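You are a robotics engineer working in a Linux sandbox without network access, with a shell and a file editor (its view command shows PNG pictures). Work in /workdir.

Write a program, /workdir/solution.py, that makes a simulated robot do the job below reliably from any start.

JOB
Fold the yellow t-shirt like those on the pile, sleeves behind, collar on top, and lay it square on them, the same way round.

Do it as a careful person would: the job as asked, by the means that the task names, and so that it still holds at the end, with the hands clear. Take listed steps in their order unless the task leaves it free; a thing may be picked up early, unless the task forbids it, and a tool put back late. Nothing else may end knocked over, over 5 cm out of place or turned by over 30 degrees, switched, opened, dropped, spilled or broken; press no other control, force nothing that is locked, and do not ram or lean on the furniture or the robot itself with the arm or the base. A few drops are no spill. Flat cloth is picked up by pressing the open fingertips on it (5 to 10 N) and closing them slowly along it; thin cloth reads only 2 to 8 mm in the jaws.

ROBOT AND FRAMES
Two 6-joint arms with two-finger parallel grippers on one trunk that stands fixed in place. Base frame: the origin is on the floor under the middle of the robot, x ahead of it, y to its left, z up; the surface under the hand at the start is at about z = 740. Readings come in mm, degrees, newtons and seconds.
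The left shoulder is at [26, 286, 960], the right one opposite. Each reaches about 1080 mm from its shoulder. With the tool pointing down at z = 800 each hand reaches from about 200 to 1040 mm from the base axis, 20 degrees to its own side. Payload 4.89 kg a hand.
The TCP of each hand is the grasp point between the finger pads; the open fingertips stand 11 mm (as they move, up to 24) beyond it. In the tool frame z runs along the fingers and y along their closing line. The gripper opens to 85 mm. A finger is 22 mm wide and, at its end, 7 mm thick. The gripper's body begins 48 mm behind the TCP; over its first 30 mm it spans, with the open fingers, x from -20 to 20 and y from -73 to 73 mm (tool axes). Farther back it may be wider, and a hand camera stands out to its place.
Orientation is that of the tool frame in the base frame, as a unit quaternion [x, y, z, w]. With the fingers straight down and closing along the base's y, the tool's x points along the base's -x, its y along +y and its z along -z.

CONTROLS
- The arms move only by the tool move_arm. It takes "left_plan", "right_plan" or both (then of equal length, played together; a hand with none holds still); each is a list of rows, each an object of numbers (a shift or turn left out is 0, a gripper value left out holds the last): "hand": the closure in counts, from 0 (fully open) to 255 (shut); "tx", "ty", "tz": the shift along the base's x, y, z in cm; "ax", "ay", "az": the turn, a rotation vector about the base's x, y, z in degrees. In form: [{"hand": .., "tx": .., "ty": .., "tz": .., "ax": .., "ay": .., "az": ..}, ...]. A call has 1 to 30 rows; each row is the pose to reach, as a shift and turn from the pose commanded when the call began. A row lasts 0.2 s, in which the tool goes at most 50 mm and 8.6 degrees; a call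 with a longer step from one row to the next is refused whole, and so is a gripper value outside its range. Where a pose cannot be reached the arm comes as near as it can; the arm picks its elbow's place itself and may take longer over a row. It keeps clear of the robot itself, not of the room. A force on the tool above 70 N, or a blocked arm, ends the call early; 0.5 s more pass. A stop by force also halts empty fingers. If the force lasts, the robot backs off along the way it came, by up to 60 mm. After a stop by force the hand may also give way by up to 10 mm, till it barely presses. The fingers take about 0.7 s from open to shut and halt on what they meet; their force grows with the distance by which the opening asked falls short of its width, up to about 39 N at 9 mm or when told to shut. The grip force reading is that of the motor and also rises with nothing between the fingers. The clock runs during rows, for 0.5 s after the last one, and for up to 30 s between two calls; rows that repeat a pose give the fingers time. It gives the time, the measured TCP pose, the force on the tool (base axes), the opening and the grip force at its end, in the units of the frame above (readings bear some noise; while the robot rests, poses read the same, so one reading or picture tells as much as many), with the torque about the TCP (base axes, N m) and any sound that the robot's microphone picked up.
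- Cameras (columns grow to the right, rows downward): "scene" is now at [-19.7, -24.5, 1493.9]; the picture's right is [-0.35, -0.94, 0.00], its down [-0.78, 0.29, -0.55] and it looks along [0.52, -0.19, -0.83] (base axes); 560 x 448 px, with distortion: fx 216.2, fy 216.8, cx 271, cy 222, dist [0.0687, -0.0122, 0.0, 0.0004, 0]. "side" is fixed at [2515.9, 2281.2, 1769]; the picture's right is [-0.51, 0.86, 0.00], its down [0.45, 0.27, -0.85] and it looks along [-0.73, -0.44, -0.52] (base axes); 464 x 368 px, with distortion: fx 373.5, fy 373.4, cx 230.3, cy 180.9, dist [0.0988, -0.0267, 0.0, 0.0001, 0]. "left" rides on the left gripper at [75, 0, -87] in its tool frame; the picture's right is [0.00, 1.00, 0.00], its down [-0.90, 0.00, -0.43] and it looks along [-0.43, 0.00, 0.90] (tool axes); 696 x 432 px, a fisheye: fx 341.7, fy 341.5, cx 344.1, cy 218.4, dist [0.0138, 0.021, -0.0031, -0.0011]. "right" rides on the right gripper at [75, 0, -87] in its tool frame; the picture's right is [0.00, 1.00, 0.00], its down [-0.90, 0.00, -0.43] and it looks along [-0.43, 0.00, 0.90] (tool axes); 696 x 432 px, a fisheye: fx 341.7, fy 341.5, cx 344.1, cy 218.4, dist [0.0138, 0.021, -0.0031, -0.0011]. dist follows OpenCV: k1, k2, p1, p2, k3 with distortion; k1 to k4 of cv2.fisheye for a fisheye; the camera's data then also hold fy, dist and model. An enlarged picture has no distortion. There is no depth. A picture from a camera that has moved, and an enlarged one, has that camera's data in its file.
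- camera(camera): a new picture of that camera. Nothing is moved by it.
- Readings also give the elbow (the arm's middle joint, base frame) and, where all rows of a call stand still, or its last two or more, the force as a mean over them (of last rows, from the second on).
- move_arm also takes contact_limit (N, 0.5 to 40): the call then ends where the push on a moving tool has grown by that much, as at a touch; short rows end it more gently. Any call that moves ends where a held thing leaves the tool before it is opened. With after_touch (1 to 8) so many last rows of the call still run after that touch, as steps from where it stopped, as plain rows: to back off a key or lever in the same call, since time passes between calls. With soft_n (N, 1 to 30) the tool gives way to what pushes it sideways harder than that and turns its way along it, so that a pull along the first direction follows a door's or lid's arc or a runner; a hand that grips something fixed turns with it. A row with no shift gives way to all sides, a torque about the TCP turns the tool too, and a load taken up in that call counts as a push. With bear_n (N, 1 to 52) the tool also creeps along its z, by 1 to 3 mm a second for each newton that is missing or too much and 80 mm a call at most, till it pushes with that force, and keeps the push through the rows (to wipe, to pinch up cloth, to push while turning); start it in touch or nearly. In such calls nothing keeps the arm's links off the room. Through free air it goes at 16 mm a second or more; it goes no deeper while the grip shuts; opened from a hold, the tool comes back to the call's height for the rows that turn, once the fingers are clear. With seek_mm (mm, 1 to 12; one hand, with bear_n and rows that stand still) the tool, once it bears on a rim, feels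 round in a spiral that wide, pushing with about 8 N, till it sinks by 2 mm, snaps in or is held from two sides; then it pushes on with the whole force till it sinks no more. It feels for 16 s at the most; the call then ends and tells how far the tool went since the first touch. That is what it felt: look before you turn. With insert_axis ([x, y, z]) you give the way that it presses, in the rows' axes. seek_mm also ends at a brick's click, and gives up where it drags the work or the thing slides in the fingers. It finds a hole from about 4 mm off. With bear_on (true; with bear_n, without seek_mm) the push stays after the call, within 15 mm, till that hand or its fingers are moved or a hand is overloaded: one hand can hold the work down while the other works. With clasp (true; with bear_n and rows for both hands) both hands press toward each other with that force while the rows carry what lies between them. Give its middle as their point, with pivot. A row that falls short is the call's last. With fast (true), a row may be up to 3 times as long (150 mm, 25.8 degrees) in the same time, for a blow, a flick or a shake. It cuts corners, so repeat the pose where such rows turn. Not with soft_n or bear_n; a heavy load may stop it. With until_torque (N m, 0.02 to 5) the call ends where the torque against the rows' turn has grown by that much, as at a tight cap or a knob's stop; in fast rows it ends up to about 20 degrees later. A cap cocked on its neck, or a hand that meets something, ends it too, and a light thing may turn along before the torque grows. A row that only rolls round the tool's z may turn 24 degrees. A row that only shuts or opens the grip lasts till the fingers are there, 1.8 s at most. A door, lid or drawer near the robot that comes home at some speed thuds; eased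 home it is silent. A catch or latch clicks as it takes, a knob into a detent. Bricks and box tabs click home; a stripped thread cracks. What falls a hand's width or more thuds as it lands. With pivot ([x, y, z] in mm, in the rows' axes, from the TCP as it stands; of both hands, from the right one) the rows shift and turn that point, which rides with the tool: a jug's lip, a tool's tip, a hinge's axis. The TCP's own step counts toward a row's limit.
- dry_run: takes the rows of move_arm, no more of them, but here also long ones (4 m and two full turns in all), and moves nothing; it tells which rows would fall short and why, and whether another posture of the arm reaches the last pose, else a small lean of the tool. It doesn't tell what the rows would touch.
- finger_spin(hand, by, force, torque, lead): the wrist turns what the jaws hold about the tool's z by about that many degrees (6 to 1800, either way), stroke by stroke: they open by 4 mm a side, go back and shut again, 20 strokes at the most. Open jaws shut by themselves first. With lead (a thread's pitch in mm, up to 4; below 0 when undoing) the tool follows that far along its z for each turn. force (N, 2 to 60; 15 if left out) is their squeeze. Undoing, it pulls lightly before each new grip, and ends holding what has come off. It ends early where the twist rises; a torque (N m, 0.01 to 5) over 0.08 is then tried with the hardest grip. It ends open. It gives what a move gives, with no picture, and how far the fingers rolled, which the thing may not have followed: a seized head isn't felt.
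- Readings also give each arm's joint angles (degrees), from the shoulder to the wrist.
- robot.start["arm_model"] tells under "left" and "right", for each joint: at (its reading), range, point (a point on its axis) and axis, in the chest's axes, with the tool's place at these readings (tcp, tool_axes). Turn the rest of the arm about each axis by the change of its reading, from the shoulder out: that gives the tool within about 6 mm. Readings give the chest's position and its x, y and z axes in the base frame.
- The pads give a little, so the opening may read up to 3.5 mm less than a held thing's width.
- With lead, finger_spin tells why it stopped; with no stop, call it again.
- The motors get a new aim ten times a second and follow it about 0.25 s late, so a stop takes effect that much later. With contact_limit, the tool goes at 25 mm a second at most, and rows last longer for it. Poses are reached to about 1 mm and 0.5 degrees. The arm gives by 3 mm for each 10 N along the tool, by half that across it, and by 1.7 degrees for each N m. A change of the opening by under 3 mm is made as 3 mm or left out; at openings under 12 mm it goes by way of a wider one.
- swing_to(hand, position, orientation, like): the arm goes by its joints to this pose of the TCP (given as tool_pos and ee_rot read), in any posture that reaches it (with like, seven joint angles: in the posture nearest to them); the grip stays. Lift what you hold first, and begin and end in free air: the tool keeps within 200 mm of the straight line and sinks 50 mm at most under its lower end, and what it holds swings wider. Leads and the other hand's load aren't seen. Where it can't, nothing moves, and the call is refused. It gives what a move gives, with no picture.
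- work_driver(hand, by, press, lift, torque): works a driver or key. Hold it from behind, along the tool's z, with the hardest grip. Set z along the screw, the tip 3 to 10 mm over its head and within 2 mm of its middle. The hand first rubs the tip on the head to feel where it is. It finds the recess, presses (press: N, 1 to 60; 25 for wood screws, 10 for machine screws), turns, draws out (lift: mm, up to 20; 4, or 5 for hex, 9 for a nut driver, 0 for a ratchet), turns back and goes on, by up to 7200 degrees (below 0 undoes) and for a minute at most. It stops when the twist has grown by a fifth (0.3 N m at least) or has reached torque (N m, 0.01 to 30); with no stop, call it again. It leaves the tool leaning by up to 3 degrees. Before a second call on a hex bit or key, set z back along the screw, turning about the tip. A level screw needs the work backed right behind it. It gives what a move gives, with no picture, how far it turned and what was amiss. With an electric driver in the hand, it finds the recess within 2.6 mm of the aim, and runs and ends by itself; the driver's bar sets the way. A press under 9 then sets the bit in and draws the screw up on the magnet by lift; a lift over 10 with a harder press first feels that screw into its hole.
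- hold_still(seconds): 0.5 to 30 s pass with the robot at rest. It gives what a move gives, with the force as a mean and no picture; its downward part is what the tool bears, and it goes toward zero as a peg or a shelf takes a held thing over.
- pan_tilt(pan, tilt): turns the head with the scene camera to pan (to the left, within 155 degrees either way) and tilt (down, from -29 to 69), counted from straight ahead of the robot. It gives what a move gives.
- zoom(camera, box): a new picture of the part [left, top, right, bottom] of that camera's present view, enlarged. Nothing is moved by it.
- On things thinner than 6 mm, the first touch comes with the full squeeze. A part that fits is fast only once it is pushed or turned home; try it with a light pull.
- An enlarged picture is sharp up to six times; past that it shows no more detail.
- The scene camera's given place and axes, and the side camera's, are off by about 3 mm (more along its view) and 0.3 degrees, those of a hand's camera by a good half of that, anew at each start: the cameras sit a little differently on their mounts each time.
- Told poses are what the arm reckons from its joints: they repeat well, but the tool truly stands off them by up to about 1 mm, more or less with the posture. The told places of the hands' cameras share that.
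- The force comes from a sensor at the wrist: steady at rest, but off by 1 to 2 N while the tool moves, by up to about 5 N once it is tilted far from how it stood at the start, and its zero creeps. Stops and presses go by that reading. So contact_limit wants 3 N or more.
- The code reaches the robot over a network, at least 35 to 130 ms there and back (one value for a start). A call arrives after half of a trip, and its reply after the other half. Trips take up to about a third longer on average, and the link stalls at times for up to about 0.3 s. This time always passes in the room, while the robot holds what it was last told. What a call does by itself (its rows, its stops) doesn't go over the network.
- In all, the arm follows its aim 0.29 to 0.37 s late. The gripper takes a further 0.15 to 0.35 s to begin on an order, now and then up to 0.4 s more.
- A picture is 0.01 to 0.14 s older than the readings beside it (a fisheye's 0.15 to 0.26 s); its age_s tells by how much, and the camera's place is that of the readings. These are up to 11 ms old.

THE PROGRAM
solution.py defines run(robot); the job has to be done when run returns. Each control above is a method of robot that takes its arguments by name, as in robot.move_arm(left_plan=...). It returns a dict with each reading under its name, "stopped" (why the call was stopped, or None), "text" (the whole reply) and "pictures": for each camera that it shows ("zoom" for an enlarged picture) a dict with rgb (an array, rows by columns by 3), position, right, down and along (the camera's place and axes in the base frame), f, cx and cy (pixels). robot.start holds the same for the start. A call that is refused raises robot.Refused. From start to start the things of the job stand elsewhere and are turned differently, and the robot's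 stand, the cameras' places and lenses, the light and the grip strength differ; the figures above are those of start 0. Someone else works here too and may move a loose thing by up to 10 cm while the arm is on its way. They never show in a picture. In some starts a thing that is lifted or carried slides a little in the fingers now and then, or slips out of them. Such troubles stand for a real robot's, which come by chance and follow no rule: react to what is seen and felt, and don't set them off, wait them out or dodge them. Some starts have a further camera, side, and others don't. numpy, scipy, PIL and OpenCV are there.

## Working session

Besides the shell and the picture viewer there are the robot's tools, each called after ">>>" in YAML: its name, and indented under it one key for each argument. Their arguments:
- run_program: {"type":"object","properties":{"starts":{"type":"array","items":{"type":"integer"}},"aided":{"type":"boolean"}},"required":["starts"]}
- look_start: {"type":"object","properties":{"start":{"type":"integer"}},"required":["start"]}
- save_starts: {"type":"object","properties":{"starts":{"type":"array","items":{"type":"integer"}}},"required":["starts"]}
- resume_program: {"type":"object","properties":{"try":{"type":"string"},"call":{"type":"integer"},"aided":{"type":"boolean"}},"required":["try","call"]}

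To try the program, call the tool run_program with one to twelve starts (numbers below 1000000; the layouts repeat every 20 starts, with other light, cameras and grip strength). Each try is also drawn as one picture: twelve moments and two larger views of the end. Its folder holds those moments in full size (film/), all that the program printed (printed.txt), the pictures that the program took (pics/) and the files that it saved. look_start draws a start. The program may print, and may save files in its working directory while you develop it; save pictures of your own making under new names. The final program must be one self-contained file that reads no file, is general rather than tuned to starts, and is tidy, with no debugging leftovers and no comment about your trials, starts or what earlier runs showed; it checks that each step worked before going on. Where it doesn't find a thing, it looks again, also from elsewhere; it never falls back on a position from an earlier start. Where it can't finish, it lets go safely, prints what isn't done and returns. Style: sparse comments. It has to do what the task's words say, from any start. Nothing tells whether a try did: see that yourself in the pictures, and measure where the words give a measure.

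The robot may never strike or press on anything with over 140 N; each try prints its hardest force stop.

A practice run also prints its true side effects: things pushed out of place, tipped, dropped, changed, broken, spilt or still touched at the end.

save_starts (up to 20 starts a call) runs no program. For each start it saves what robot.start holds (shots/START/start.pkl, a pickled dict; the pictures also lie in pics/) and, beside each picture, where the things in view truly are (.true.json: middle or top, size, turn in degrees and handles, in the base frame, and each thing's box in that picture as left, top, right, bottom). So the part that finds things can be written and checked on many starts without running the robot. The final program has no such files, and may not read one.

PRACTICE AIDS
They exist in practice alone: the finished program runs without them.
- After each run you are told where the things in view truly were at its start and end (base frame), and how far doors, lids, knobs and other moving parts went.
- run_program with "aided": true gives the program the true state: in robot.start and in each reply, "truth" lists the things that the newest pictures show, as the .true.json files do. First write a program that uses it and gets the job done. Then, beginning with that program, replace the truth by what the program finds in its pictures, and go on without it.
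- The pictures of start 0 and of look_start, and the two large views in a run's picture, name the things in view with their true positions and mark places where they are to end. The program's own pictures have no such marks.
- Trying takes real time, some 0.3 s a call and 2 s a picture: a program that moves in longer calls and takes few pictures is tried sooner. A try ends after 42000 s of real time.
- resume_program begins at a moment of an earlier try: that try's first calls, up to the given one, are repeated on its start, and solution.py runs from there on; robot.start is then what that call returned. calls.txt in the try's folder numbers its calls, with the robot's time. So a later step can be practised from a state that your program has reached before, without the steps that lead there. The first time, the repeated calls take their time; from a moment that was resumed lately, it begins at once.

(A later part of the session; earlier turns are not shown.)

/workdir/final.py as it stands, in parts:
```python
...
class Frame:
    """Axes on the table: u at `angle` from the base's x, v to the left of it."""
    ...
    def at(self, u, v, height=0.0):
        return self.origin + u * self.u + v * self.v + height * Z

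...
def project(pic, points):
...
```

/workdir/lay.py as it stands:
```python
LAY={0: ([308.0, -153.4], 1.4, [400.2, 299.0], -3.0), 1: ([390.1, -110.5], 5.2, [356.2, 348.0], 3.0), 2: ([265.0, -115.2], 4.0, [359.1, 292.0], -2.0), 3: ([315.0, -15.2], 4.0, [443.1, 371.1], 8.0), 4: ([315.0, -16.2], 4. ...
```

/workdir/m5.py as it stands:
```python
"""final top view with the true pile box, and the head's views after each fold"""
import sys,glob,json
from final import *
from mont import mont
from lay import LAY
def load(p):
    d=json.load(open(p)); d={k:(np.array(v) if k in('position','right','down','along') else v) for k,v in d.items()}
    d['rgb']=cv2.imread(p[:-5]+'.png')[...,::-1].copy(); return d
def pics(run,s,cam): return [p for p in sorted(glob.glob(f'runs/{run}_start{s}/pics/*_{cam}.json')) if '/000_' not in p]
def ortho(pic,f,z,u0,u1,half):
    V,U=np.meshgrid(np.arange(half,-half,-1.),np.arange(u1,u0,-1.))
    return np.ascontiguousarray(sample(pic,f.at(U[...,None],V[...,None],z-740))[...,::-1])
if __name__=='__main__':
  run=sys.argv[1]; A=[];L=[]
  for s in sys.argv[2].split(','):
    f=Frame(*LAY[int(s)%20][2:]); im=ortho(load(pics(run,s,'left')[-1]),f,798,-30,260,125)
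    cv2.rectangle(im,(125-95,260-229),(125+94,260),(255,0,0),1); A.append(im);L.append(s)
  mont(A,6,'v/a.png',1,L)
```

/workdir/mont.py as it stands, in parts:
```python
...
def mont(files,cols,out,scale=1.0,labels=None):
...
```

View /workdir/v/a.png

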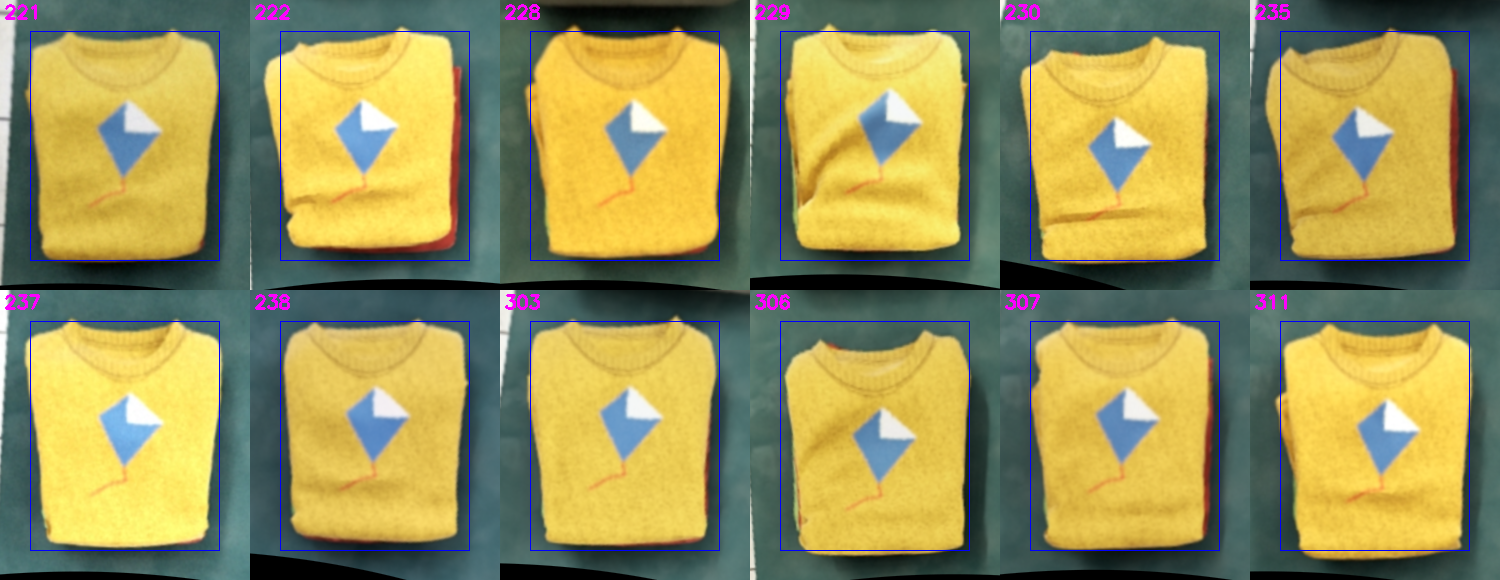

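View /workdir/runs/044_start229/film.png

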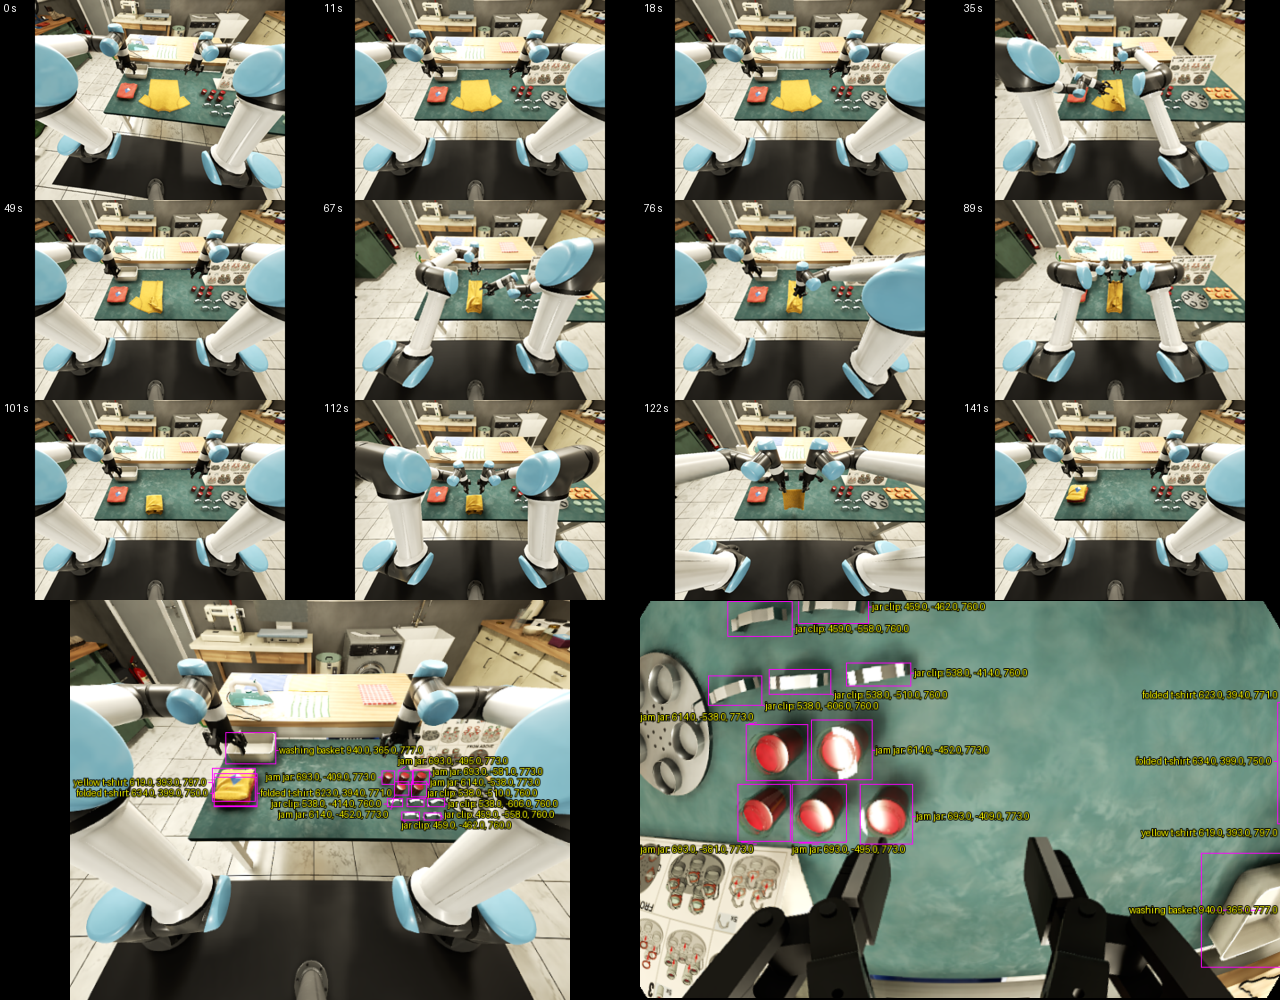

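```bash
cd /workdir && ls runs/044_start229/film runs/044_start229/pics | tr '\n' ' '; echo; ls *.py | tr '\n' ' '; echo; tail -32 runs/044_start229/calls.txt | cut -c1-160
```

```text
runs/044_start229/film: 00_0s.png 01_11s.png 02_18s.png 03_35s.png 04_49s.png 05_67s.png 06_76s.png 07_89s.png 08_101s.png 09_112s.png 10_122s.png 11_141s.png  runs/044_start229/pics: 000_left.json 000_left.png 000_right.json 000_right.png 000_scene.json 000_scene.png 000_side.json 000_side.png 004_scene.json 004_scene.png 005_zoom.json 005_zoom.png 008_left.json 008_left.png 009_scene.json 009_scene.png 011_scene.json 011_scene.png 012_zoom.json 012_zoom.png 015_left.json 015_left.png 019_left.json 019_left.png 021_scene.json 021_scene.png 022_zoom.json 022_zoom.png 027_scene.json 027_scene.png 029_right.json 029_right.png 030_left.json 030_left.png 042_scene.json 042_scene.png 043_zoom.json 043_zoom.png 049_scene.json 049_scene.png 050_zoom.json 050_zoom.png 053_scene.json 053_scene.png 055_left.json 055_left.png 056_right.json 056_right.png 068_scene.json 068_scene.png 069_zoom.json 069_zoom.png 075_scene.json 075_scene.png 076_zoom.json 076_zoom.png 079_scene.json 079_scene.png 081_left.json 081_left.png 082_right.json 082_right.png 094_scene.json 094_scene.png 095_zoom.json 095_zoom.png 096_scene.json 096_scene.png 097_zoom.json 097_zoom.png 100_left.json 100_left.png 104_left.json 104_left.png 106_scene.json 106_scene.png 107_zoom.json 107_zoom.png 110_scene.json 110_scene.png 112_left.json 112_left.png 113_right.json 113_right.png 120_scene.json 120_scene.png 134_left.json 134_left.png 
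arm.py core.py dev.py dry1.py dry2.py e1.py e2.py e3.py e4.py e5.py fake.py final.py final_014.py final_015.py final_027.py final_032.py final_043.py ids.py job.py job_007.py job_009.py lay.py lib.py m1.py m10.py m11.py m12.py m2.py m3.py m4.py m5.py m6.py m7.py m8.py m9.py mk2.py mkdev.py mkexp.py mkinj.py mock.py mont.py probe.py replay.py show.py sol_010.py solution.py t1.py t10.py t11.py t12.py t13.py t14.py t2.py t3.py t4.py t5.py t6.py t7.py t8.py t9.py var.py 
91 104.0 s camera
92 105.5 s move_arm
93 106.6 s hold_still
94 106.7 s camera
95 107.9 s move_arm
96 108.0 s camera
97 108.2 s zoom
98 108.4 s dry_run
99 111.7 s move_arm
100 111.7 s camera
101 113.1 s hold_still
102 113.2 s camera
103 113.3 s camera
104 114.6 s move_arm
105 115.9 s move_arm
106 118.0 s move_arm
107 120.9 s move_arm
108 122.0 s hold_still
109 122.1 s camera
110 122.3 s dry_run
111 122.3 s dry_run
112 126.5 s move_arm
113 126.5 s dry_run
114 130.3 s move_arm
115 130.4 s dry_run
116 133.1 s move_arm
117 133.2 s dry_run
118 136.9 s move_arm
119 138.2 s move_arm
120 139.3 s hold_still
121 139.3 s camera
122 140.7 s move_arm
```

```bash
cd /workdir && cat mont.py && head -30 m10.py m11.py m9.py && cat > w1.py <<'E'
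from m5 import *
A=[];L=[]
for s in '229,230,222,237'.split(','):
    f=Frame(*LAY[int(s)%20][2:]); p=load(pics('044',s,'left')[-1])
    c,r=project(p,f.at(115,0,55)); c,r=int(c),int(r)
    im=p['rgb'][max(r-125,0):max(r-125,0)+250,c-125:c+125,::-1]
    A.append(cv2.resize(im,(380,380),interpolation=cv2.INTER_CUBIC)); L.append(s)
for s in '229,230,222,237'.split(','):
    f=Frame(*LAY[int(s)%20][2:]); p=load(pics('044',s,'zoom')[-2])
    im=cv2.imread(sorted(glob.glob(f'runs/044_start{s}/film/*.png'))[-1]); sc=load(pics('044',s,'scene')[-1])
    k=im.shape[1]/sc['rgb'].shape[1]
    c,r=project(sc,f.at(115,0,55)); c,r=int(c*k),int(r*k); h=int(45*k)
    A.append(cv2.resize(im[r-h:r+h,c-h:c+h],(380,380),interpolation=cv2.INTER_CUBIC)); L.append(s)
mont(A,4,'v/b.png',1,L)
E
python3 w1.py
```

```text
import cv2,sys,numpy as np
def mont(files,cols,out,scale=1.0,labels=None):
    ims=[cv2.imread(f) if isinstance(f,str) else f for f in files]
    ims=[cv2.resize(i,None,fx=scale,fy=scale,interpolation=cv2.INTER_AREA) for i in ims]
    h=max(i.shape[0] for i in ims);w=max(i.shape[1] for i in ims)
    rows=(len(ims)+cols-1)//cols
    M=np.zeros((rows*h,cols*w,3),np.uint8)
    for k,i in enumerate(ims):
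        r,c=divmod(k,cols)
        M[r*h:r*h+i.shape[0],c*w:c*w+i.shape[1]]=i
        if labels: cv2.putText(M,str(labels[k]),(c*w+4,r*h+18),0,0.6,(255,0,255),2)
    cv2.imwrite(out,M)
if __name__=='__main__':
    out,cols,scale=sys.argv[1],int(sys.argv[2]),float(sys.argv[3])
    mont(sys.argv[4:],cols,out,scale,[f.split('/')[-1][:-4] for f in sys.argv[4:]])
==> m10.py <==
"""whole strip after both sides, and packet on the table, with +-85 lines"""
from m5 import *
A=[];B=[];L=[]
for run,ss in [a.split(':') for a in sys.argv[1:]]:
  for s in ss.split(','):
    Zs=[load(p) for p in pics(run,s,'zoom')]; ok=[]
    for z in Zs:
        try: o=Plan(z,746,*FIELD).outline('yellow'); ok.append((z,o,cv2.contourArea(o.astype('f4')),np.ptp(o,axis=0)))
        except Unclear: pass
    z,o,_,_=[x for x in ok if x[3][1]<280 and x[3][0]>400][-1]
    pk=Packet(o,180+LAY[int(s)%20][1]); g=pk.frame.moved(pk.length,0,180)
    a=ortho(z,g,746,-10,470,110)
    z,o,_,_=[x for x in ok if x[3][0]<300 and x[2]>30000][-1]
    b=ortho(z,g,752,-10,250,110)
    im=np.vstack([a,b])
    for x in(25,195): cv2.line(im,(x,0),(x,800),(255,0,0),1)
    A.append(im);L.append(s)
mont(A,len(A),'v/a.png',min(1,7.5/len(A)),L)

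==> m11.py <==
"""before/after: top view, height map, head zoom"""
from m9 import *
A=[];L=[]
for r in sys.argv[1].split(','):
  for d in sorted(glob.glob(f'runs/{r}_start*')):
    run,s=d[5:].split('_start'); f=Frame(*LAY[int(s)%20][2:]); Zs=pics(run,s,'zoom')
    n=int(sys.argv[2]) if len(sys.argv)>2 else 2
    for k in range(-3*n,0,3):
        p1,p2,p3=(load(Zs[k+i]) for i in range(3))
        im=ortho(p2,f,800,-30,260,125); m=coloured(im[...,::-1],'yellow'); m=cv2.morphologyEx(m.astype('u1'),cv2.MORPH_OPEN,np.ones((5,5)))
        c=max(cv2.findContours(m,0,1)[0],key=cv2.contourArea); m=cv2.fillPoly(np.zeros_like(m),[c],1)
        h,_=height_map(p1,p2,f); hm=cv2.applyColorMap(np.clip((h-782)*255/40,0,255).astype('u1'),cv2.COLORMAP_JET); mm=cv2.erode(m,np.ones((15,15)))>0; hm[~mm]=0
        x,y,w,hh=cv2.boundingRect(c); print(run,s,'box',w,hh,'v',125-x,125-x-w,'u',260-y-hh,260-y,'h',np.percentile(h[mm]-782,[10,50,90]))
        cv2.rectangle(im,(125-95,260-229),(125+94,260),(255,0,0),1)
        A+=[im,hm,cv2.resize(p3['rgb'][...,::-1],(310,290))[:,30:280]]; L+=[f'{run}:{s}','','']
mont(A,6,'v/a.png',1,L)

==> m9.py <==
"""per experiment: packet on the table, hanging, final top view, height map from stereo, head zoom"""
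from m5 import *
import os
def height_map(p1,p2,f):
    zs=np.arange(772,830,1.0); C=[]
    for z in zs:
        I=[]
        for p in(p1,p2):
            g=np.log(ortho(p,f,z,-30,260,125).astype('f4')[...,1]+5); g=g-cv2.GaussianBlur(g,(0,0),3); I.append(g/np.sqrt(cv2.GaussianBlur(g*g,(0,0),5)+1e-5))
        C.append(cv2.GaussianBlur(I[0]*I[1],(0,0),6))
    C=np.array(C); return zs[C.argmax(0)],C.max(0)
def row(d):
    run,s=d.split('_start'); f=Frame(*LAY[int(s)%20][2:]); Zs=pics(run,s,'zoom'); S=pics(run,s,'scene')
    out=[]
    z=load(Zs[-4]) if len(Zs)>=4 else None
    k=[i for i,p in enumerate(Zs)]
    try:
        z=load(Zs[-4]); pk=Packet(Plan(z,749,*FIELD).outline('yellow'),180+LAY[int(s)%20][1]); g=pk.frame.moved(pk.length,0,180); out.append(ortho(z,g,749,-30,260,125))
        hang=pk.length-30; clear=hang+42+35
        v,drop=np.meshgrid(np.arange(125.,-125,-1),np.arange(-40.,250))
        out.append(np.ascontiguousarray(sample(load(S[-2]),g.at(0.2*hang+12,v[...,None],clear-drop[...,None]))[...,::-1]))
    except Exception as e: out+=[np.zeros((290,250,3),'u1')]*(2-len(out))
    p1,p2=load(Zs[-3]),load(Zs[-2])
    im=ortho(p1,f,798,-30,260,125); m=coloured(im[...,::-1],'yellow'); im2=ortho(p2,f,798,-30,260,125)
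    for i in(im,im2): cv2.rectangle(i,(125-95,260-229),(125+94,260),(255,0,0),1)
    h,c=height_map(p1,p2,f); hm=cv2.applyColorMap(np.clip((h-782)*255/40,0,255).astype('u1'),cv2.COLORMAP_JET)
    mm=cv2.erode(cv2.morphologyEx(m.astype('u1'),cv2.MORPH_CLOSE,np.ones((61,61))),np.ones((21,21)))>0; hm[~mm]=0
    print(d,'h',np.percentile(h[mm]-782,[2,10,50,90,98]),'corr',c[mm].mean().round(2))
    out+=[im,im2,hm,cv2.resize(load(Zs[-1])['rgb'][...,::-1],(250,290))]
    return out
```

View /workdir/v/b.png

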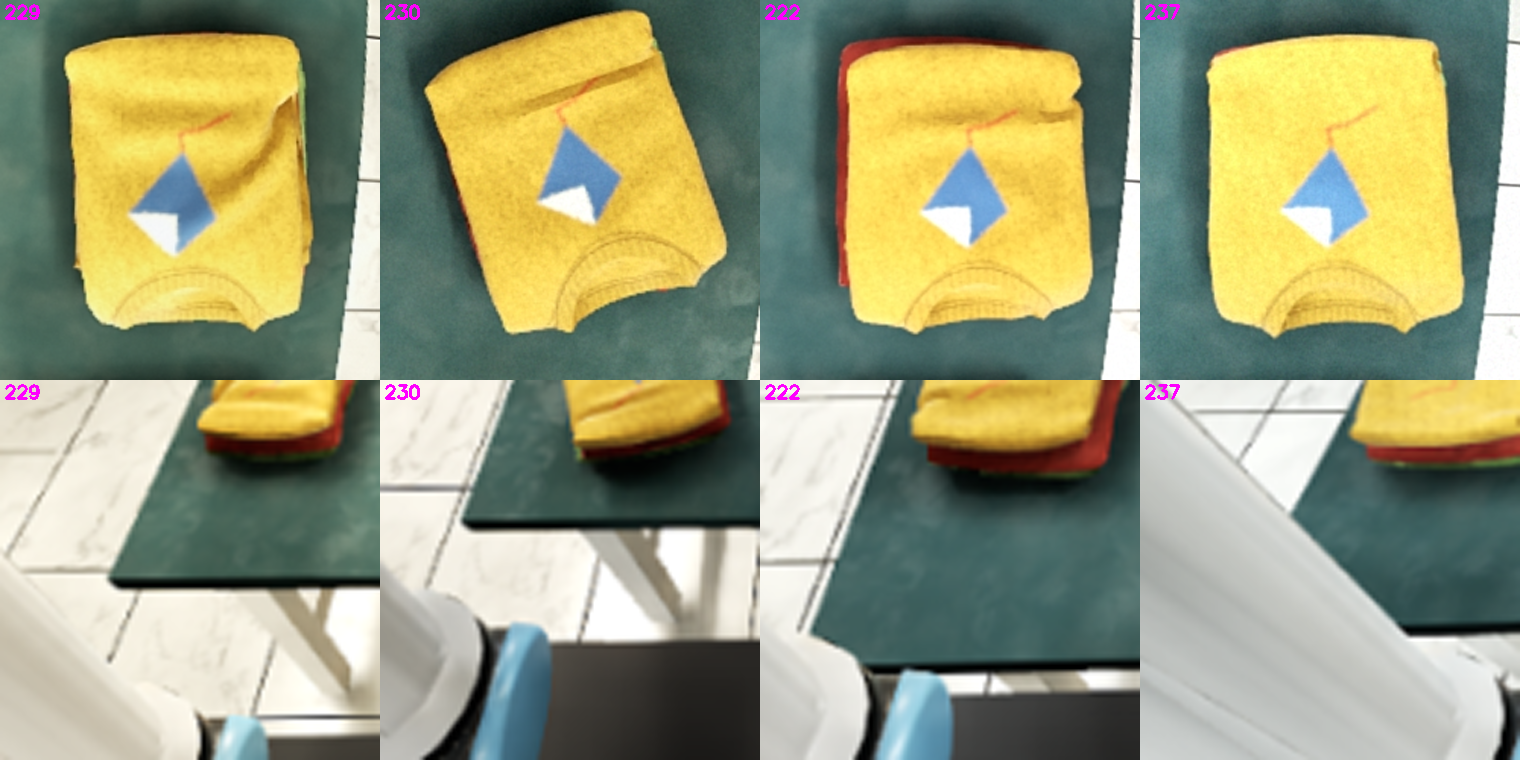

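```bash
cd /workdir && echo "--- mkexp" && cat mkexp.py && echo "--- probe" && cat probe.py && echo "--- var" && head -120 var.py && ls runs | sed 's/_start.*//' | uniq -c | tr '\n' ' '; for s in 229 230 222 237; do tail -1 runs/044_start$s/calls.txt; done
```

```text
--- mkexp
"""writes solution.py = final.py with run() replaced by a side-fold experiment"""
import sys
from lay import LAY
def make(start,body,**par):
    s=open('final.py').read(); s=s[:s.index('def run(robot):')]
    s+=f'''
LAY={LAY!r}
PAR={par!r}
globals().update(PAR)
def snap(job,c):
    r=job.arms.robot
    p=job.arms.note(r.camera(camera="scene"))["pictures"]["scene"]
    col,row=project(p,c)
    r.zoom(camera="scene",box=[int(col-45),int(row-40),int(col+45),int(row+40)])
def setup(robot):
    job=Job(robot); a=job.arms; a.note(robot.hold_still(seconds=0.5)) if "left_tool_pos" not in robot.start else None
    tips={{h:a.pos(h)+a.rot(h).apply([0,0,TIP]) for h in HANDS}}
    hem,cuff=sorted(HANDS,key=lambda h:-tips[h][0]); side=SIDE[hem]
    y=a.rot(hem).apply([0,1,0]); y*=np.sign(y[1]); ang=np.degrees(np.arctan2(y[1],y[0]))-90
    f=Frame(tips[hem],ang).moved(-410,-side*(166.5-28+2))
    grips={{}}
    for h in HANDS:
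        n=a.rot(h).apply([0,1,0]); n[2]=0; n=unit(n)*np.sign(n@f.v*side)
        held=tips[h]-2*n; held[2]=TABLE
        grips[h]=Grip(held+28*n,n,upright(n,f.v))
    print('cuff at',f.local(grips[cuff].held).round(),'side',side)
    return job,a,f,side,hem,cuff,grips
def run(robot):
    job,a,f,side,hem,cuff,grips=setup(robot)
    out=side*f.v; line=f.at(0,side*85.5); c=f.at(110,side*30,20)
'''+body
    open('solution.py','w').write(s)
BASE='''
    P={hem:fold_path(grips[hem],line,out,14,SIDE_SLACK,13),cuff:fold_path(grips[cuff],line,out,14,SIDE_SLACK,CUFF_HEIGHT,CUFF_PULL,CUFF_LEAN,side*CUFF_YAW)}
'''
STEP='''
    for i,j in((0,6),(6,9),(9,11),(11,14)):
        a.play({h:p[i:j] for h,p in P.items()}); snap(job,c)
    job.release(grips,-out); snap(job,c)
'''
GO='''
    a.play(P); snap(job,c)
    job.release(grips,-out); snap(job,c)
'''
def look():
    s=open('final.py').read(); s=s[:s.index('def run(robot):')]
    s+='''
def run(robot):
    job=Job(robot); a=job.arms
    print({h:a.state[h+"_grip_width"] for h in HANDS})
    cuff=min(HANDS,key=lambda h:a.pos(h)[0]); c=a.pos(cuff)+a.rot(cuff).apply([0,0,40])
    p=a.note(robot.camera(camera="scene"))["pictures"]["scene"]; col,row=project(p,c)
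    robot.zoom(camera="scene",box=[int(col-35),int(row-30),int(col+35),int(row+30)])
    robot.zoom(camera=cuff,box=[194,100,494,380])
'''
    open('solution.py','w').write(s)
def stroke(start,h=16,a0=(150,55),a1=(85,-55)):
    s=open('final.py').read(); s=s[:s.index('def run(robot):')]
    s+=f'''
def snap(job,c):
    r=job.arms.robot
    p=job.arms.note(r.camera(camera="scene"))["pictures"]["scene"]
    col,row=project(p,c)
    r.zoom(camera="scene",box=[int(col-40),int(row-36),int(col+40),int(row+36)])
def run(robot):
    job=Job(robot); a=job.arms
    cuff,hem=sorted(HANDS,key=lambda h:a.pos(h)[0]); side=SIDE[hem]
    f=Frame(*{LAY[start%20][:2]!r}).moved(3,side*5); c=f.at(110,side*10,15)
    job.release(HANDS,-side*f.v); snap(job,c)
    p,q=f.at({a0[0]},side*{a0[1]},{h}),f.at({a1[0]},side*{a1[1]},{h})
    rot=upright(q-p,f.v)
    a.play({{cuff:[pose(p+60*Z,rot,0),pose(p,rot,0),pose(p,rot,0)]}})
    a.play({{cuff:[pose(q,rot,0),pose(q+50*Z,rot,0),pose(q+100*Z-side*60*f.v,rot,0)]}},25); snap(job,c)
'''
    open('solution.py','w').write(s)
def lift(body):
    s=open('final.py').read(); s=s[:s.index('def run(robot):')]
    s+='''
def snap(job,c):
    r=job.arms.robot
    p=job.arms.note(r.camera(camera="scene"))["pictures"]["scene"]
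    col,row=project(p,c)
    r.zoom(camera="scene",box=[int(col-60),int(row-55),int(col+60),int(row+55)])
    print({h:job.arms.state[h+"_grip_width"] for h in HANDS})
def run(robot):
    job=Job(robot); a=job.arms
    L,R=(a.pos(h)+a.rot(h).apply([0,0,TIP]) for h in HANDS)
    hang=HANG; f=Frame((L+R)/2,np.degrees(np.arctan2(*(L-R)[1::-1]))-90).moved(-hang-2,0)
    class P: width=177
    job.pile=P; job.pile_height=42; clear=hang+42+35; c=f.at(100,0,110)
    lift=[(f, hang * (1 - 0.8 * t), hang * t + 25 * min(1, 3 * t), 0) for t in np.arange(1, 9) / 8]
    lift=job.both_hands([(f, hang, 12, 0), *lift, (f, 0.2 * hang, clear, 0)])
'''+body
    open('solution.py','w').write(s)
--- probe
"""Folds a t-shirt that lies back up and lays it, collar up, on the pile beside it.

Both sides are folded in, then the hem is folded up to the collar. The packet is taken
by the corners of that fold and laid down toward the robot, which turns it over.
"""
import cv2
import numpy as np
from scipy.spatial import cKDTree
from scipy.spatial.transform import Rotation as Rot

HANDS = ("left", "right")
SIDE = {"left": 1, "right": -1}
TABLE = 740.0
FIELD = ((120, -700), (1050, 750))
TIP = 24.0  # fingertips beyond the TCP, jaws nearly shut
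Z = np.array([0.0, 0.0, 1.0])
DOWN = Rot.from_quat([0, 1, 0, 0])
VIEWS = ((0, 330), (0, 560), (25, 560), (-25, 560))  # head pan, parked hands' distance aside

CUFF_PLACE = 0.56  # along the cuff, from its outer corner
CUFF_LEAN = 53
CUFF_YAW = 10
CUFF_PULL = 14
CUFF_HEIGHT = 17
SIDE_SLACK = 0.65
SIDE_INSET = 3
CROSS_INSET = 2
CORNER_INSET = 22
TOW_HEIGHT, TOW_SLACK = 85, 22
TAIL_DRAG = -10


class Trouble(Exception):
    """The job can't go on."""


class Missed(Trouble):
    """The step may be tried again after a new look."""


class Unclear(Missed):
    """A picture doesn't show what was looked for."""


class Stopped(Trouble):
    """A move ended early."""


# ---------------------------------------------------------------- geometry

def unit(v):
    return np.asarray(v, float) / np.linalg.norm(v)


def turn(axis, degrees):
    return Rot.from_rotvec(unit(axis) * degrees, degrees=True)


def upright(closing, like):
    """Fingers down, closing along `closing`, the tool's y on the side of `like`."""
    y = unit(closing) * np.sign(np.dot(closing, like))
    return Rot.from_matrix(np.column_stack([np.cross(y, -Z), y, -Z]))


def pose(tip, rot, width):
    return np.asarray(tip, float) - rot.apply([0, 0, TIP]), rot, width


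class Frame:
    """Axes on the table: u at `angle` from the base's x, v to the left of it."""

    def __init__(self, origin, angle):
        self.origin = np.array([origin[0], origin[1], TABLE])
        self.angle = (angle + 180) % 360 - 180
        self.u = turn(Z, angle).apply([1, 0, 0])
        self.v = np.cross(Z, self.u)

    def at(self, u, v, height=0.0):
        return self.origin + u * self.u + v * self.v + height * Z

    def moved(self, u, v, angle=0.0):
        return Frame(self.at(u, v), self.angle + angle)

    def local(self, points):
        return (np.asarray(points)[..., :2] - self.origin[:2]) @ np.array([self.u[:2], self.v[:2]]).T

    def world(self, uv):
        return self.origin[:2] + np.asarray(uv) @ np.array([self.u[:2], self.v[:2]])


# ---------------------------------------------------------------- pictures

def project(pic, points):
    d = np.asarray(points, float) - pic["position"]
    x, y, z = d @ pic["right"], d @ pic["down"], d @ pic["along"]
    k = pic.get("dist")
    if pic.get("model") == "fisheye":
        r = np.hypot(x, y) + 1e-9
        t = np.arctan2(r, z)
        g = t * (1 + k[0] * t**2 + k[1] * t**4 + k[2] * t**6 + k[3] * t**8) / r
        a, b, seen = x * g, y * g, t < 1.05
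    else:
        a, b = x / np.maximum(z, 1), y / np.maximum(z, 1)
        r2 = a * a + b * b
        seen = (z > 1) & (r2 < 3.2)
        if k is not None and len(k) == 5:
            g = 1 + k[0] * r2 + k[1] * r2**2 + k[4] * r2**3
            a, b = (a * g + 2 * k[2] * a * b + k[3] * (r2 + 2 * a * a),
                    b * g + 2 * k[3] * a * b + k[2] * (r2 + 2 * b * b))
    return (np.where(seen, pic["cx"] + pic["f"] * a, -1e4),
            np.where(seen, pic["cy"] + pic.get("fy", pic["f"]) * b, -1e4))


def sample(pic, points):
    col, row = project(pic, points)
    smooth = cv2.GaussianBlur(np.ascontiguousarray(pic["rgb"]), (0, 0), 0.7)
    return cv2.remap(smooth, col.astype(np.float32), row.astype(np.float32), cv2.INTER_LINEAR)


def coloured(rgb, colour):
    r, g, b = cv2.split(rgb.astype(np.float32))
    hue = (g - b) / np.maximum(r - b, 1)
    if colour == "yellow":
        return (r > 45) & (b < 0.62 * r) & (hue > 0.42) & (g < 1.06 * r)
    return (r > 45) & (b < 0.68 * r) & (hue < 0.35) & (g < 0.68 * r)


class Plan:
    """A picture redrawn as seen from above on the level z, at 1 mm a pixel."""

    def __init__(self, pic, z, low, high):
        self.low = np.floor(low[:2])
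        x, y = np.meshgrid(np.arange(self.low[0], high[0]), np.arange(self.low[1], high[1]))
        self.rgb = sample(pic, np.stack([x, y, np.full_like(x, z)], -1))

    def cells(self, points):
        cell = np.rint(points[..., :2] - self.low).astype(int)
        return cell[..., 1], cell[..., 0]

    def outline(self, colour):
        mask = cv2.morphologyEx(coloured(self.rgb, colour).astype(np.uint8), cv2.MORPH_OPEN, np.ones((3, 3)))
        mask = cv2.morphologyEx(mask, cv2.MORPH_CLOSE, np.ones((5, 5)))
        found = cv2.findContours(mask, cv2.RETR_EXTERNAL, cv2.CHAIN_APPROX_NONE)[0]
        best = max(found, key=cv2.contourArea, default=None)
        if best is None or cv2.contourArea(best) < 12000:
            raise Unclear(f"no {colour} shirt in view")
        return best[:, 0] + self.low

    def strays(self, colour, outline, margin):
        """The area of that colour which lies more than `margin` outside the outline."""
        known = np.zeros(self.rgb.shape[:2], np.uint8)
        corners = [np.rint(outline - self.low).astype(np.int32)]
        cv2.fillPoly(known, corners, 1)
        cv2.polylines(known, corners, True, 1, 2 * margin)
        outside = coloured(self.rgb, colour) & (self.rgb[..., 0] > 110) & (known == 0)
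        return int(cv2.morphologyEx(outside.astype(np.uint8), cv2.MORPH_OPEN, np.ones((7, 7))).sum())


# ---------------------------------------------------------------- shapes

def centroid(outline):
    m = cv2.moments(outline.astype(np.float32))
    return np.array([m["m10"], m["m01"]]) / m["m00"]


def fit_line(along, across):
    """across = slope * along + offset, with stray points left out."""
    if len(along) < 30:
        raise Unclear("an edge is too short")
    keep = np.ones(len(along), bool)
    for _ in range(4):
        line = np.polyfit(along[keep], across[keep], 1)
        miss = np.abs(across - np.polyval(line, along))
        keep = miss < max(1.5, 2.5 * np.median(miss))
    return line


def register(model, outline, frame):
    """Moves `frame` so that its points `model` lie on the outline; also gives the share that fits."""
    tree = cKDTree(outline)
    for reach in np.geomspace(80, 5, 40):
        dist, near = tree.query(frame.world(model))
        use = dist <= max(reach, np.percentile(dist, 40))
        a, b = model[use], outline[near[use]]
        h = (a - a.mean(0)).T @ (b - b.mean(0))
        angle = np.degrees(np.arctan2(h[0, 1] - h[1, 0], h[0, 0] + h[1, 1]))
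        frame = Frame(b.mean(0) - Frame((0, 0), angle).world(a.mean(0)), angle)
    return frame, np.mean(tree.query(frame.world(model))[0] < 6)


class Shirt:
    """The shirt lying open: u runs from the collar's tips to the hem."""

    def __init__(self, outline):
        middle, tree = centroid(outline), cKDTree(outline)

        def lopsided(angle):
            f = Frame(middle, angle)
            return np.mean(tree.query(f.world(f.local(outline[::4]) * [1, -1]))[0])

        angle = min(np.arange(-90, 90, 2.0), key=lopsided)
        angle = min(angle + np.arange(-2, 2, 0.1), key=lopsided)
        if lopsided(angle) > 4:
            raise Unclear("the shirt doesn't show whole and flat")
        uv = Frame(middle, angle).local(outline)
        if uv[np.argmax(np.abs(uv[:, 1])), 0] > 0:
            angle, uv = angle + 180, -uv
        self.frame = Frame(middle, angle).moved(uv[:, 0].min(), 0)
        self.outline = outline
        self.edge = uv = self.frame.local(outline)
        u, v = uv[:, 0], np.abs(uv[:, 1])
        self.length = np.percentile(u, 90)
        self.half = np.median(v[(u > 0.6 * self.length) & (u < 0.9 * self.length)])
        corners = []
        for side in (1, -1):
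            sleeve = uv[side * uv[:, 1] > self.half + 15] * [1, side]
            if len(sleeve) < 20:
                raise Unclear("the sleeves aren't spread out")
            corners.append([sleeve[np.argmax(sleeve @ [-0.25, 1])], sleeve[np.argmax(sleeve @ [1, 0.25])]])
        self.cuff = np.mean(corners, 0)


class Packet:
    """Folded cloth: u runs along its middle, from its straight end to the collar."""

    def __init__(self, outline, angle=None):
        middle, (a, b), slant = cv2.minAreaRect(outline.astype(np.float32))
        if angle is None:
            angle = slant if a > b else slant + 90
            if Frame(middle, angle).local(centroid(outline))[0] > 0:
                angle += 180
        f = Frame(middle, angle)
        for _ in range(3):
            u, v = f.local(outline).T
            mid = (u > u.min() + 0.12 * np.ptp(u)) & (u < u.min() + 0.83 * np.ptp(u))
            left, right = (fit_line(u[k], v[k]) for k in (mid & (v > v.mean()), mid & (v < v.mean())))
            slope, offset = (left + right) / 2
            start = np.median(u[(np.abs(v - offset) < 55) & (u < u.mean())])
            f = f.moved(start, offset + slope * start, np.degrees(np.arctan(slope)))
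        self.frame, self.outline = f, outline
        self.length = f.local(outline)[:, 0].max()
        self.width = np.polyval(left - right, self.length / 2)
        self.fill = cv2.contourArea(outline.astype(np.float32)) / (a * b)

    @property
    def middle(self):
        return self.frame.at(self.length / 2, 0)


# ---------------------------------------------------------------- arms

def counts(width):
    return int(round(np.clip(255 * (1 - width / 85), 0, 255)))


class Arms:
    """Plays paths of (TCP position, orientation, opening) and keeps the last readings."""

    def __init__(self, robot):
        self.robot = robot
        self.state = robot.start
        self.settled = False

    def note(self, reply):
        if "left_tool_pos" in reply:
            self.state = reply
        return reply

    def pos(self, hand):
        return np.array(self.state[hand + "_tool_pos"], float)

    def rot(self, hand):
        return Rot.from_quat(self.state[hand + "_ee_rot"])

    def holding(self):
        return [h for h in HANDS if 0.8 < self.state[h + "_grip_width"] < 20]

    def plans(self, paths):
        plans = {}
        for hand, path in paths.items():
            plans[hand + "_plan"] = rows = []
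            for p, r, width in path:
                step = np.r_[(p - self.pos(hand)) / 10, (r * self.rot(hand).inv()).as_rotvec(degrees=True)]
                rows.append(dict(zip(("tx", "ty", "tz", "ax", "ay", "az"), step.round(3).tolist())))
                if width is not None:
                    rows[-1]["hand"] = counts(width)
        return plans

    def divide(self, paths, step):
        at = {h: (self.pos(h), self.rot(h)) for h in paths}
        fine = {h: [] for h in paths}
        for goals in zip(*paths.values()):
            goal = dict(zip(paths, goals))
< truncated lines 390-665 >
... drop = min(arms.pos(h)[2] for h in held) - (TABLE + self.pile_height + 50)
            if drop > 0:
                arms.play({h: [(arms.pos(h) - drop * Z, arms.rot(h), 0)] for h in held}, 30)
        if low := [h for h in HANDS if arms.pos(h)[2] < TABLE + 160]:
            steps = ((8, None), (8, 45), (8, 45), (110, 55))
            arms.play({h: [(arms.pos(h) + z * Z, arms.rot(h), w) for z, w in steps] for h in low})
        arms.park()

    # looking

    def survey(self):
        self.eyes.calibrate(self.eyes.find("yellow", 3, Shirt))

    def measure_pile(self):
        self.pile, self.pile_height = self.eyes.pile()

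    @property
    def side_line(self):
        return self.pile.width / 2 - SIDE_INSET

    def locate(self, open_side):
        """Finds the partly folded shirt by its collar, its hem and the side still open, if any."""
        edge = self.shirt.edge
        model = edge[(np.abs(edge[:, 1]) < 60) | (open_side * edge[:, 1] > 0)][::3]

        def read(outline):
            u, v = self.frame.local(outline).T
            collar = v[u < u.min() + 25]
            guesses = self.frame, self.frame.moved(u.min(), (collar.min() + collar.max()) / 2)
            frame, share = max((register(model, outline, f) for f in guesses), key=lambda fit: fit[1])
            if share < 0.45:
                raise Unclear("the shirt has lost its shape")
            self.frame = frame
            return outline

        return self.eyes.find("yellow", 3 if open_side else 5, read)

    def find_packet(self, height):
        def read(outline):
            packet = Packet(outline, self.frame.angle + 180)
            if packet.fill < 0.7:
                raise Unclear("the folded shirt has lost its shape")
            return packet

        packet = self.eyes.find("yellow", height, read)
        self.frame = packet.frame.moved(packet.length, 0, 180)
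        return packet

    # handling cloth

    def pinch(self, grips, outline):
        arms = self.arms
        arms.travel({h: [g.above(100), g.above(58)] for h, g in grips.items()})
        if Plan(self.eyes.head(), TABLE + 5, *FIELD).strays("yellow", outline, 14) > 1200:
            raise Missed("the shirt has been moved")
        for _ in range(3):
            for h, g in grips.items():
                g.edge += self.eyes.edge_offset(h, g) * g.normal
            arms.play({h: [g.above(z) for z in (35, 12, 2)] for h, g in grips.items()})
            arms.bear({h: [{"tz": 0.0}] * 3 for h in grips})
            arms.bear({h: g.closing_rows() for h, g in grips.items()})
            grips = {h: g for h, g in grips.items() if h not in arms.holding()}
            if not grips:
                return
            for g in grips.values():
                g.bite += 4
            arms.play({h: [(arms.pos(h) + 15 * Z, g.rot, None), g.above(58), g.above(58)] for h, g in grips.items()})
        raise Missed("the fingers didn't catch the cloth")

    def in_reach(self, paths, away):
        """Whether the paths can be followed, with room to spare for letting go at their end."""
        return self.arms.reaches({h: p + way_out(*p[-1][:2], 1.5 * away)[-3::2] for h, p in paths.items()})

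    def first_in_reach(self, options, away):
        for paths in options:
            if self.in_reach(paths, away):
                return paths
        raise Trouble("a fold is out of the arms' reach")

    def release(self, hands, away):
        arms = self.arms
        back, up = ({h: way_out(arms.pos(h), arms.rot(h), d) for h in hands} for d in (away, 0 * away))
        arms.play(back if arms.reaches(back) else up)

    def haul_or_undo(self, paths, rows):
        """Where a hand loses the cloth within the first `rows` rows, the other lays it back."""
        row = self.arms.haul(paths)
        if row is None:
            return
        if row < rows:
            self.arms.haul_on({h: p[row::-1] for h, p in paths.items()})
            raise Missed("the cloth slipped from the fingers")
        self.arms.haul_on({h: p[row:] for h, p in paths.items()})

    # the sides

    def side_grips(self, f, side):
        shirt = self.shirt
        hem_hand, cuff_hand = HANDS[::side]
        cuff = shirt.cuff[1] - shirt.cuff[0]
        u, v = shirt.cuff[0] + CUFF_PLACE * cuff
        normal = cuff[0] * side * f.v - cuff[1] * f.u
        return {hem_hand: Grip(f.at(shirt.length - 30, side * shirt.half), side * f.v, upright(f.v, f.v)),
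                cuff_hand: Grip(f.at(u, side * v), normal, upright(normal, f.v))}

    def room_needed(self, side):
        """How far the shirt has to go toward the other side for both hands to get at this one."""
        for shift in range(0, 165, 15):
            grips = self.side_grips(self.frame.moved(0, side * (12 - shift)), side)
            gap = min(np.linalg.norm(self.pile.outline - g.edge[:2], axis=1).min() for g in grips.values())
            if gap > 42 and self.arms.reaches({h: [g.above(100), g.above(0)] for h, g in grips.items()}):
                break
        return shift

    def fold_first_side(self):
        self.shirt = self.eyes.find("yellow", 3, Shirt)
        self.frame = self.shirt.frame
        if abs(self.frame.angle) > 50 or abs(self.pile.frame.angle) > 50:
            raise Trouble("the shirt or the pile lies the wrong way round for these arms")
        room = {side: self.room_needed(side) for side in (-1, 1)}
        side = -1 if room[-1] == 0 else 1
        tow = room[-side] + 10 if room[-side] else 0
        self.fold_side(side, self.shirt.outline, self.side_line, CUFF_HEIGHT, tow)
        return side

    def fold_second_side(self, side, first_line):
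        outline = self.locate(side)
        line = self.side_line + np.clip((first_line - self.side_line) / 2, -5, 8)
        self.fold_side(side, outline, line, CUFF_HEIGHT + 4)

    def fold_side(self, side, outline, line, height, tow=0):
        """Folds the side and its sleeve in; before that it may tow the whole shirt by them."""
        hem_hand, cuff_hand = HANDS[::side]
        out = side * self.frame.v
        grips = self.side_grips(self.frame, side)
        self.pinch(grips, outline)
        if tow:
            steps = ((-4, 25), (-TOW_SLACK, TOW_HEIGHT), (tow - TOW_SLACK, TOW_HEIGHT))
            self.arms.haul_on({h: [pose(g.held + out * s + Z * z, g.rot, 0) for s, z in steps]
                               for h, g in grips.items()}, 24)
            self.frame = self.frame.moved(0, side * tow)
            for g in grips.values():
                g.edge += out * tow
        line, begin = self.frame.at(0, side * line), 3 if tow else 0
        options = ({hem_hand: fold_path(grips[hem_hand], line, out, 14, SIDE_SLACK, 13, roll=-side * roll)[begin:],
                    cuff_hand: fold_path(grips[cuff_hand], line, out, 14, SIDE_SLACK, height, CUFF_PULL,
                                         CUFF_LEAN * share, side * CUFF_YAW)[begin:]}
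                   for share in (1, 0.75, 0.5, 0) for roll in (0, 15, 30))
        self.arms.haul_on(self.first_in_reach(options, -out))
        self.release(grips, -out)

    def check_side(self, side, open_side):
        """Gives the place of the side's fold; a part that stayed outside is folded in first."""
        outline = self.locate(open_side)
        f = self.frame
        u, v = (f.local(outline) * [1, side]).T
        if v.max() < self.side_line + 48:
            return np.median(v[(v > 0) & (u > 0.2 * u.max()) & (u < 0.9 * u.max())])
        place = np.clip(u[np.argmax(v)], 45, u.max() - 28)
        out = side * f.v
        grip = Grip(f.at(place, side * v[np.abs(u - place) < 3].max()), out, upright(f.v, f.v))
        hand = next((h for h in HANDS[::side] if self.arms.reaches({h: [grip.above(100), grip.above(0)]})), None)
        if hand is None:
            raise Trouble("a part that sticks out is out of reach")
        self.pinch({hand: grip}, outline)
        line = f.at(0, side * self.side_line)
        options = ({hand: fold_path(grip, line, out, 12, SIDE_SLACK, CUFF_HEIGHT, lean=lean)} for lean in (30, 0))
        self.arms.haul_on(self.first_in_reach(options, -out))
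        self.release([hand], -out)
        raise Missed("a part of the side stayed outside")

    # the cross fold

    def corner_grips(self, packet, bite, thick):
        f, spread = self.frame, self.side_line - CORNER_INSET
        return {h: Grip(f.at(packet.length, SIDE[h] * spread), f.u, corner_rot(f, h), bite, thick) for h in HANDS}

    def fold_across(self):
        strip = self.find_packet(5)
        if strip.length < self.pile.length + 50:
            return
        f = self.frame
        grips = self.corner_grips(strip, 32, 5)
        self.pinch(grips, strip.outline)
        line = f.at(self.pile.length - CROSS_INSET, 0)
        options = ({h: fold_path(g, line, f.u, 20, 0.25, 20, 16, lean) for h, g in grips.items()}
                   for lean in (40, 28, 16, 0))
        self.haul_or_undo(self.first_in_reach(options, -f.u), 14)
        self.release(HANDS, -f.u)
        if self.find_packet(9).length > self.pile.length + 50:
            raise Missed("the cross fold didn't stay")

    # onto the pile

    def both_hands(self, stations):
        """Paths that hold the packet's fold at each (frame, u, height, lean)."""
        spread = self.side_line - CORNER_INSET + 1
        return {h: [pose(f.at(u, SIDE[h] * spread, height), turn(f.v, -lean) * corner_rot(f, h), 0)
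                    for f, u, height, lean in stations] for h in HANDS}

    def follow_pile(self, pic):
        """Takes up a move of the pile, as seen by the head while the hands are full."""
        pile = self.pile
        plan = Plan(pic, TABLE + self.pile_height - 8, pile.middle - 290, pile.middle + 290)
        if plan.strays("red", pile.outline, 18) < 900:
            return
        seen = plan.outline("red")
        model = pile.frame.local(pile.outline)
        guess = Frame(pile.frame.origin[:2] + centroid(seen) - centroid(pile.outline), pile.frame.angle)
        frame, share = register(model[::3], seen, guess)
        if share < 0.4:
            raise Unclear("the pile has been moved out of view")
        pile.frame, pile.outline = frame, frame.world(model)

    def stack(self):
        self.measure_pile()
        packet = self.find_packet(9)
        f, bite = self.frame, 30
        self.pinch(self.corner_grips(packet, bite, 7), packet.outline)

        hang = packet.length - bite
        clear = hang + self.pile_height + 35
        lift = [(f, hang * (1 - 0.8 * t), hang * t + 25 * min(1, 3 * t), 0) for t in np.arange(1, 9) / 8]
        lift = self.both_hands([(f, hang, 12, 0), *lift, (f, 0.2 * hang, clear, 0)])
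        self.haul_or_undo(lift, 10)
        try:
            self.arms.settle()
            pic = self.eyes.head()
            self.follow_pile(pic)
            skew = hanging_skew(pic, f.moved(0.2 * hang, 0), clear)
            end = self.pile.frame.moved((self.pile.length - packet.length) / 2 + bite - 1, 0, -0.5 * skew)
            over, down = self.way_to_pile(end, hang, clear)
        except Trouble:
            self.arms.haul_on({h: p[::-1] for h, p in lift.items()})
            raise
        self.arms.haul_on(over, 30)
        self.arms.haul_on({h: p[:5] for h, p in down.items()})
        self.arms.haul_on({h: p[5:] for h, p in down.items()})
        self.release(HANDS, -end.u)

    def way_to_pile(self, end, hang, clear):
        """Brings the packet over the pile's far edge, and from there down toward the robot."""
        far, top = hang + TAIL_DRAG, self.pile_height
        for pitch in (55, 45, 35, 65, 25):
            over = self.both_hands([(end, far - 50, clear, pitch), (end, far, hang + top + 15, pitch)])
            if not self.arms.reaches(over):
                continue
            for lean in range(30, -21, -10):
                down = self.both_hands([(end, far * (1 - t), top + hang * (1 - t) + 22 * t,
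                                         pitch + (lean - pitch) * t) for t in np.linspace(0, 1, 15)])
                if self.in_reach({h: over[h] + down[h] for h in HANDS}, -end.u):
                    return over, down
        raise Trouble("the pile is out of the arms' reach")

    def check_result(self):
        pile = self.pile
        self.arms.park()
        plan = Plan(self.eyes.from_above(pile.middle), TABLE + self.pile_height + 16,
                    pile.middle - 230, pile.middle + 230)
        packet = Packet(plan.outline("yellow"), pile.frame.angle)
        ours, theirs = pile.frame.local(packet.outline), pile.frame.local(pile.outline)
        gaps = np.r_[theirs.min(0) - ours.min(0), ours.max(0) - theirs.max(0)]
        twist = packet.frame.angle - pile.frame.angle
        print(f"The shirt measures {packet.length:.0f} x {packet.width:.0f} mm, the pile {pile.length:.0f} x "
              f"{pile.width:.0f} mm; edges within {np.abs(gaps).max():.0f} mm, turned by {twist:.0f} degrees.")
        if np.abs(gaps).max() > 25 or abs(twist) > 10:
            raise Trouble("the shirt lies off the pile's edges")



def run(robot):
    job=Job(robot); a=job.arms; e=job.eyes
    r=robot.camera(camera="scene")
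    import re
    print(re.findall(r"\{'name': 'yellow t-shirt.*?\}",str(r.get("truth"))))
    m=centroid(Plan(r["pictures"]["scene"],800,*FIELD).outline("yellow"))
    col,row=project(r["pictures"]["scene"],[m[0],m[1],790])
    robot.zoom(camera="scene",box=[int(col-55),int(row-50),int(col+55),int(row+50)])
    rot=turn([1,0,0],45)*turn(Z,90)*DOWN
    a.play({"right":[(np.array([m[0],m[1]-380,980.]),rot,85),(np.array([m[0],m[1]-280,865.]),rot,85)]})
    a.settle()
    p=robot.camera(camera="right")["pictures"]["right"]
    col,row=project(p,[m[0],m[1],785])
    robot.zoom(camera="right",box=[int(col-170),max(0,int(row-80)),int(col+170),int(row+80)])
--- var
P=dict(s=0.64,yaw=15,lean=50,zend=14,soft=0.7,allow=16,cuffbite=28,open=28,side=85,hemallow=0,hemz=13,short=22,towz=85,
line=218,xallow=16,xsoft=0.25,crosslean=40,xspread=58,
spread=60,taut=1,bite=30,pitch=55,droplean=30,over=-15,dip=0,zlay=22,endshift=0)
VAR={0:dict(),
1:dict(over=-35,dip=-10),
3:dict(hemallow=-12,over=5),
6:dict(hemz=20,xspread=66),
10:dict(side=81),
11:dict(xspread=50,spread=54,towz=60,short=14),
12:dict(s=0.72,droplean=0),
13:dict(yaw=0),
8:dict(hemallow=10,side=80,allow=24),
19:dict(bite=25,over=-35,dip=-10),
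17:dict(spread=66,xspread=66,hemallow=-8),
18:dict(soft=1.0,yaw=25,line=214)}
      1 002       1 003       1 004       3 005      12 006      12 007       1 008      12 009      12 010      12 012       1 013      12 014      12 015       1 016       1 017       1 018       1 019       1 020       1 021       1 022       1 023       1 024       1 025       1 026      12 027       1 028       1 029       1 030       1 031      12 032       1 033       1 034       1 035       1 036       1 037       1 038       1 039       1 040      12 041       4 042      12 043      12 044 122 140.7 s move_arm
122 128.1 s move_arm
125 134.8 s move_arm
122 132.0 s move_arm
```

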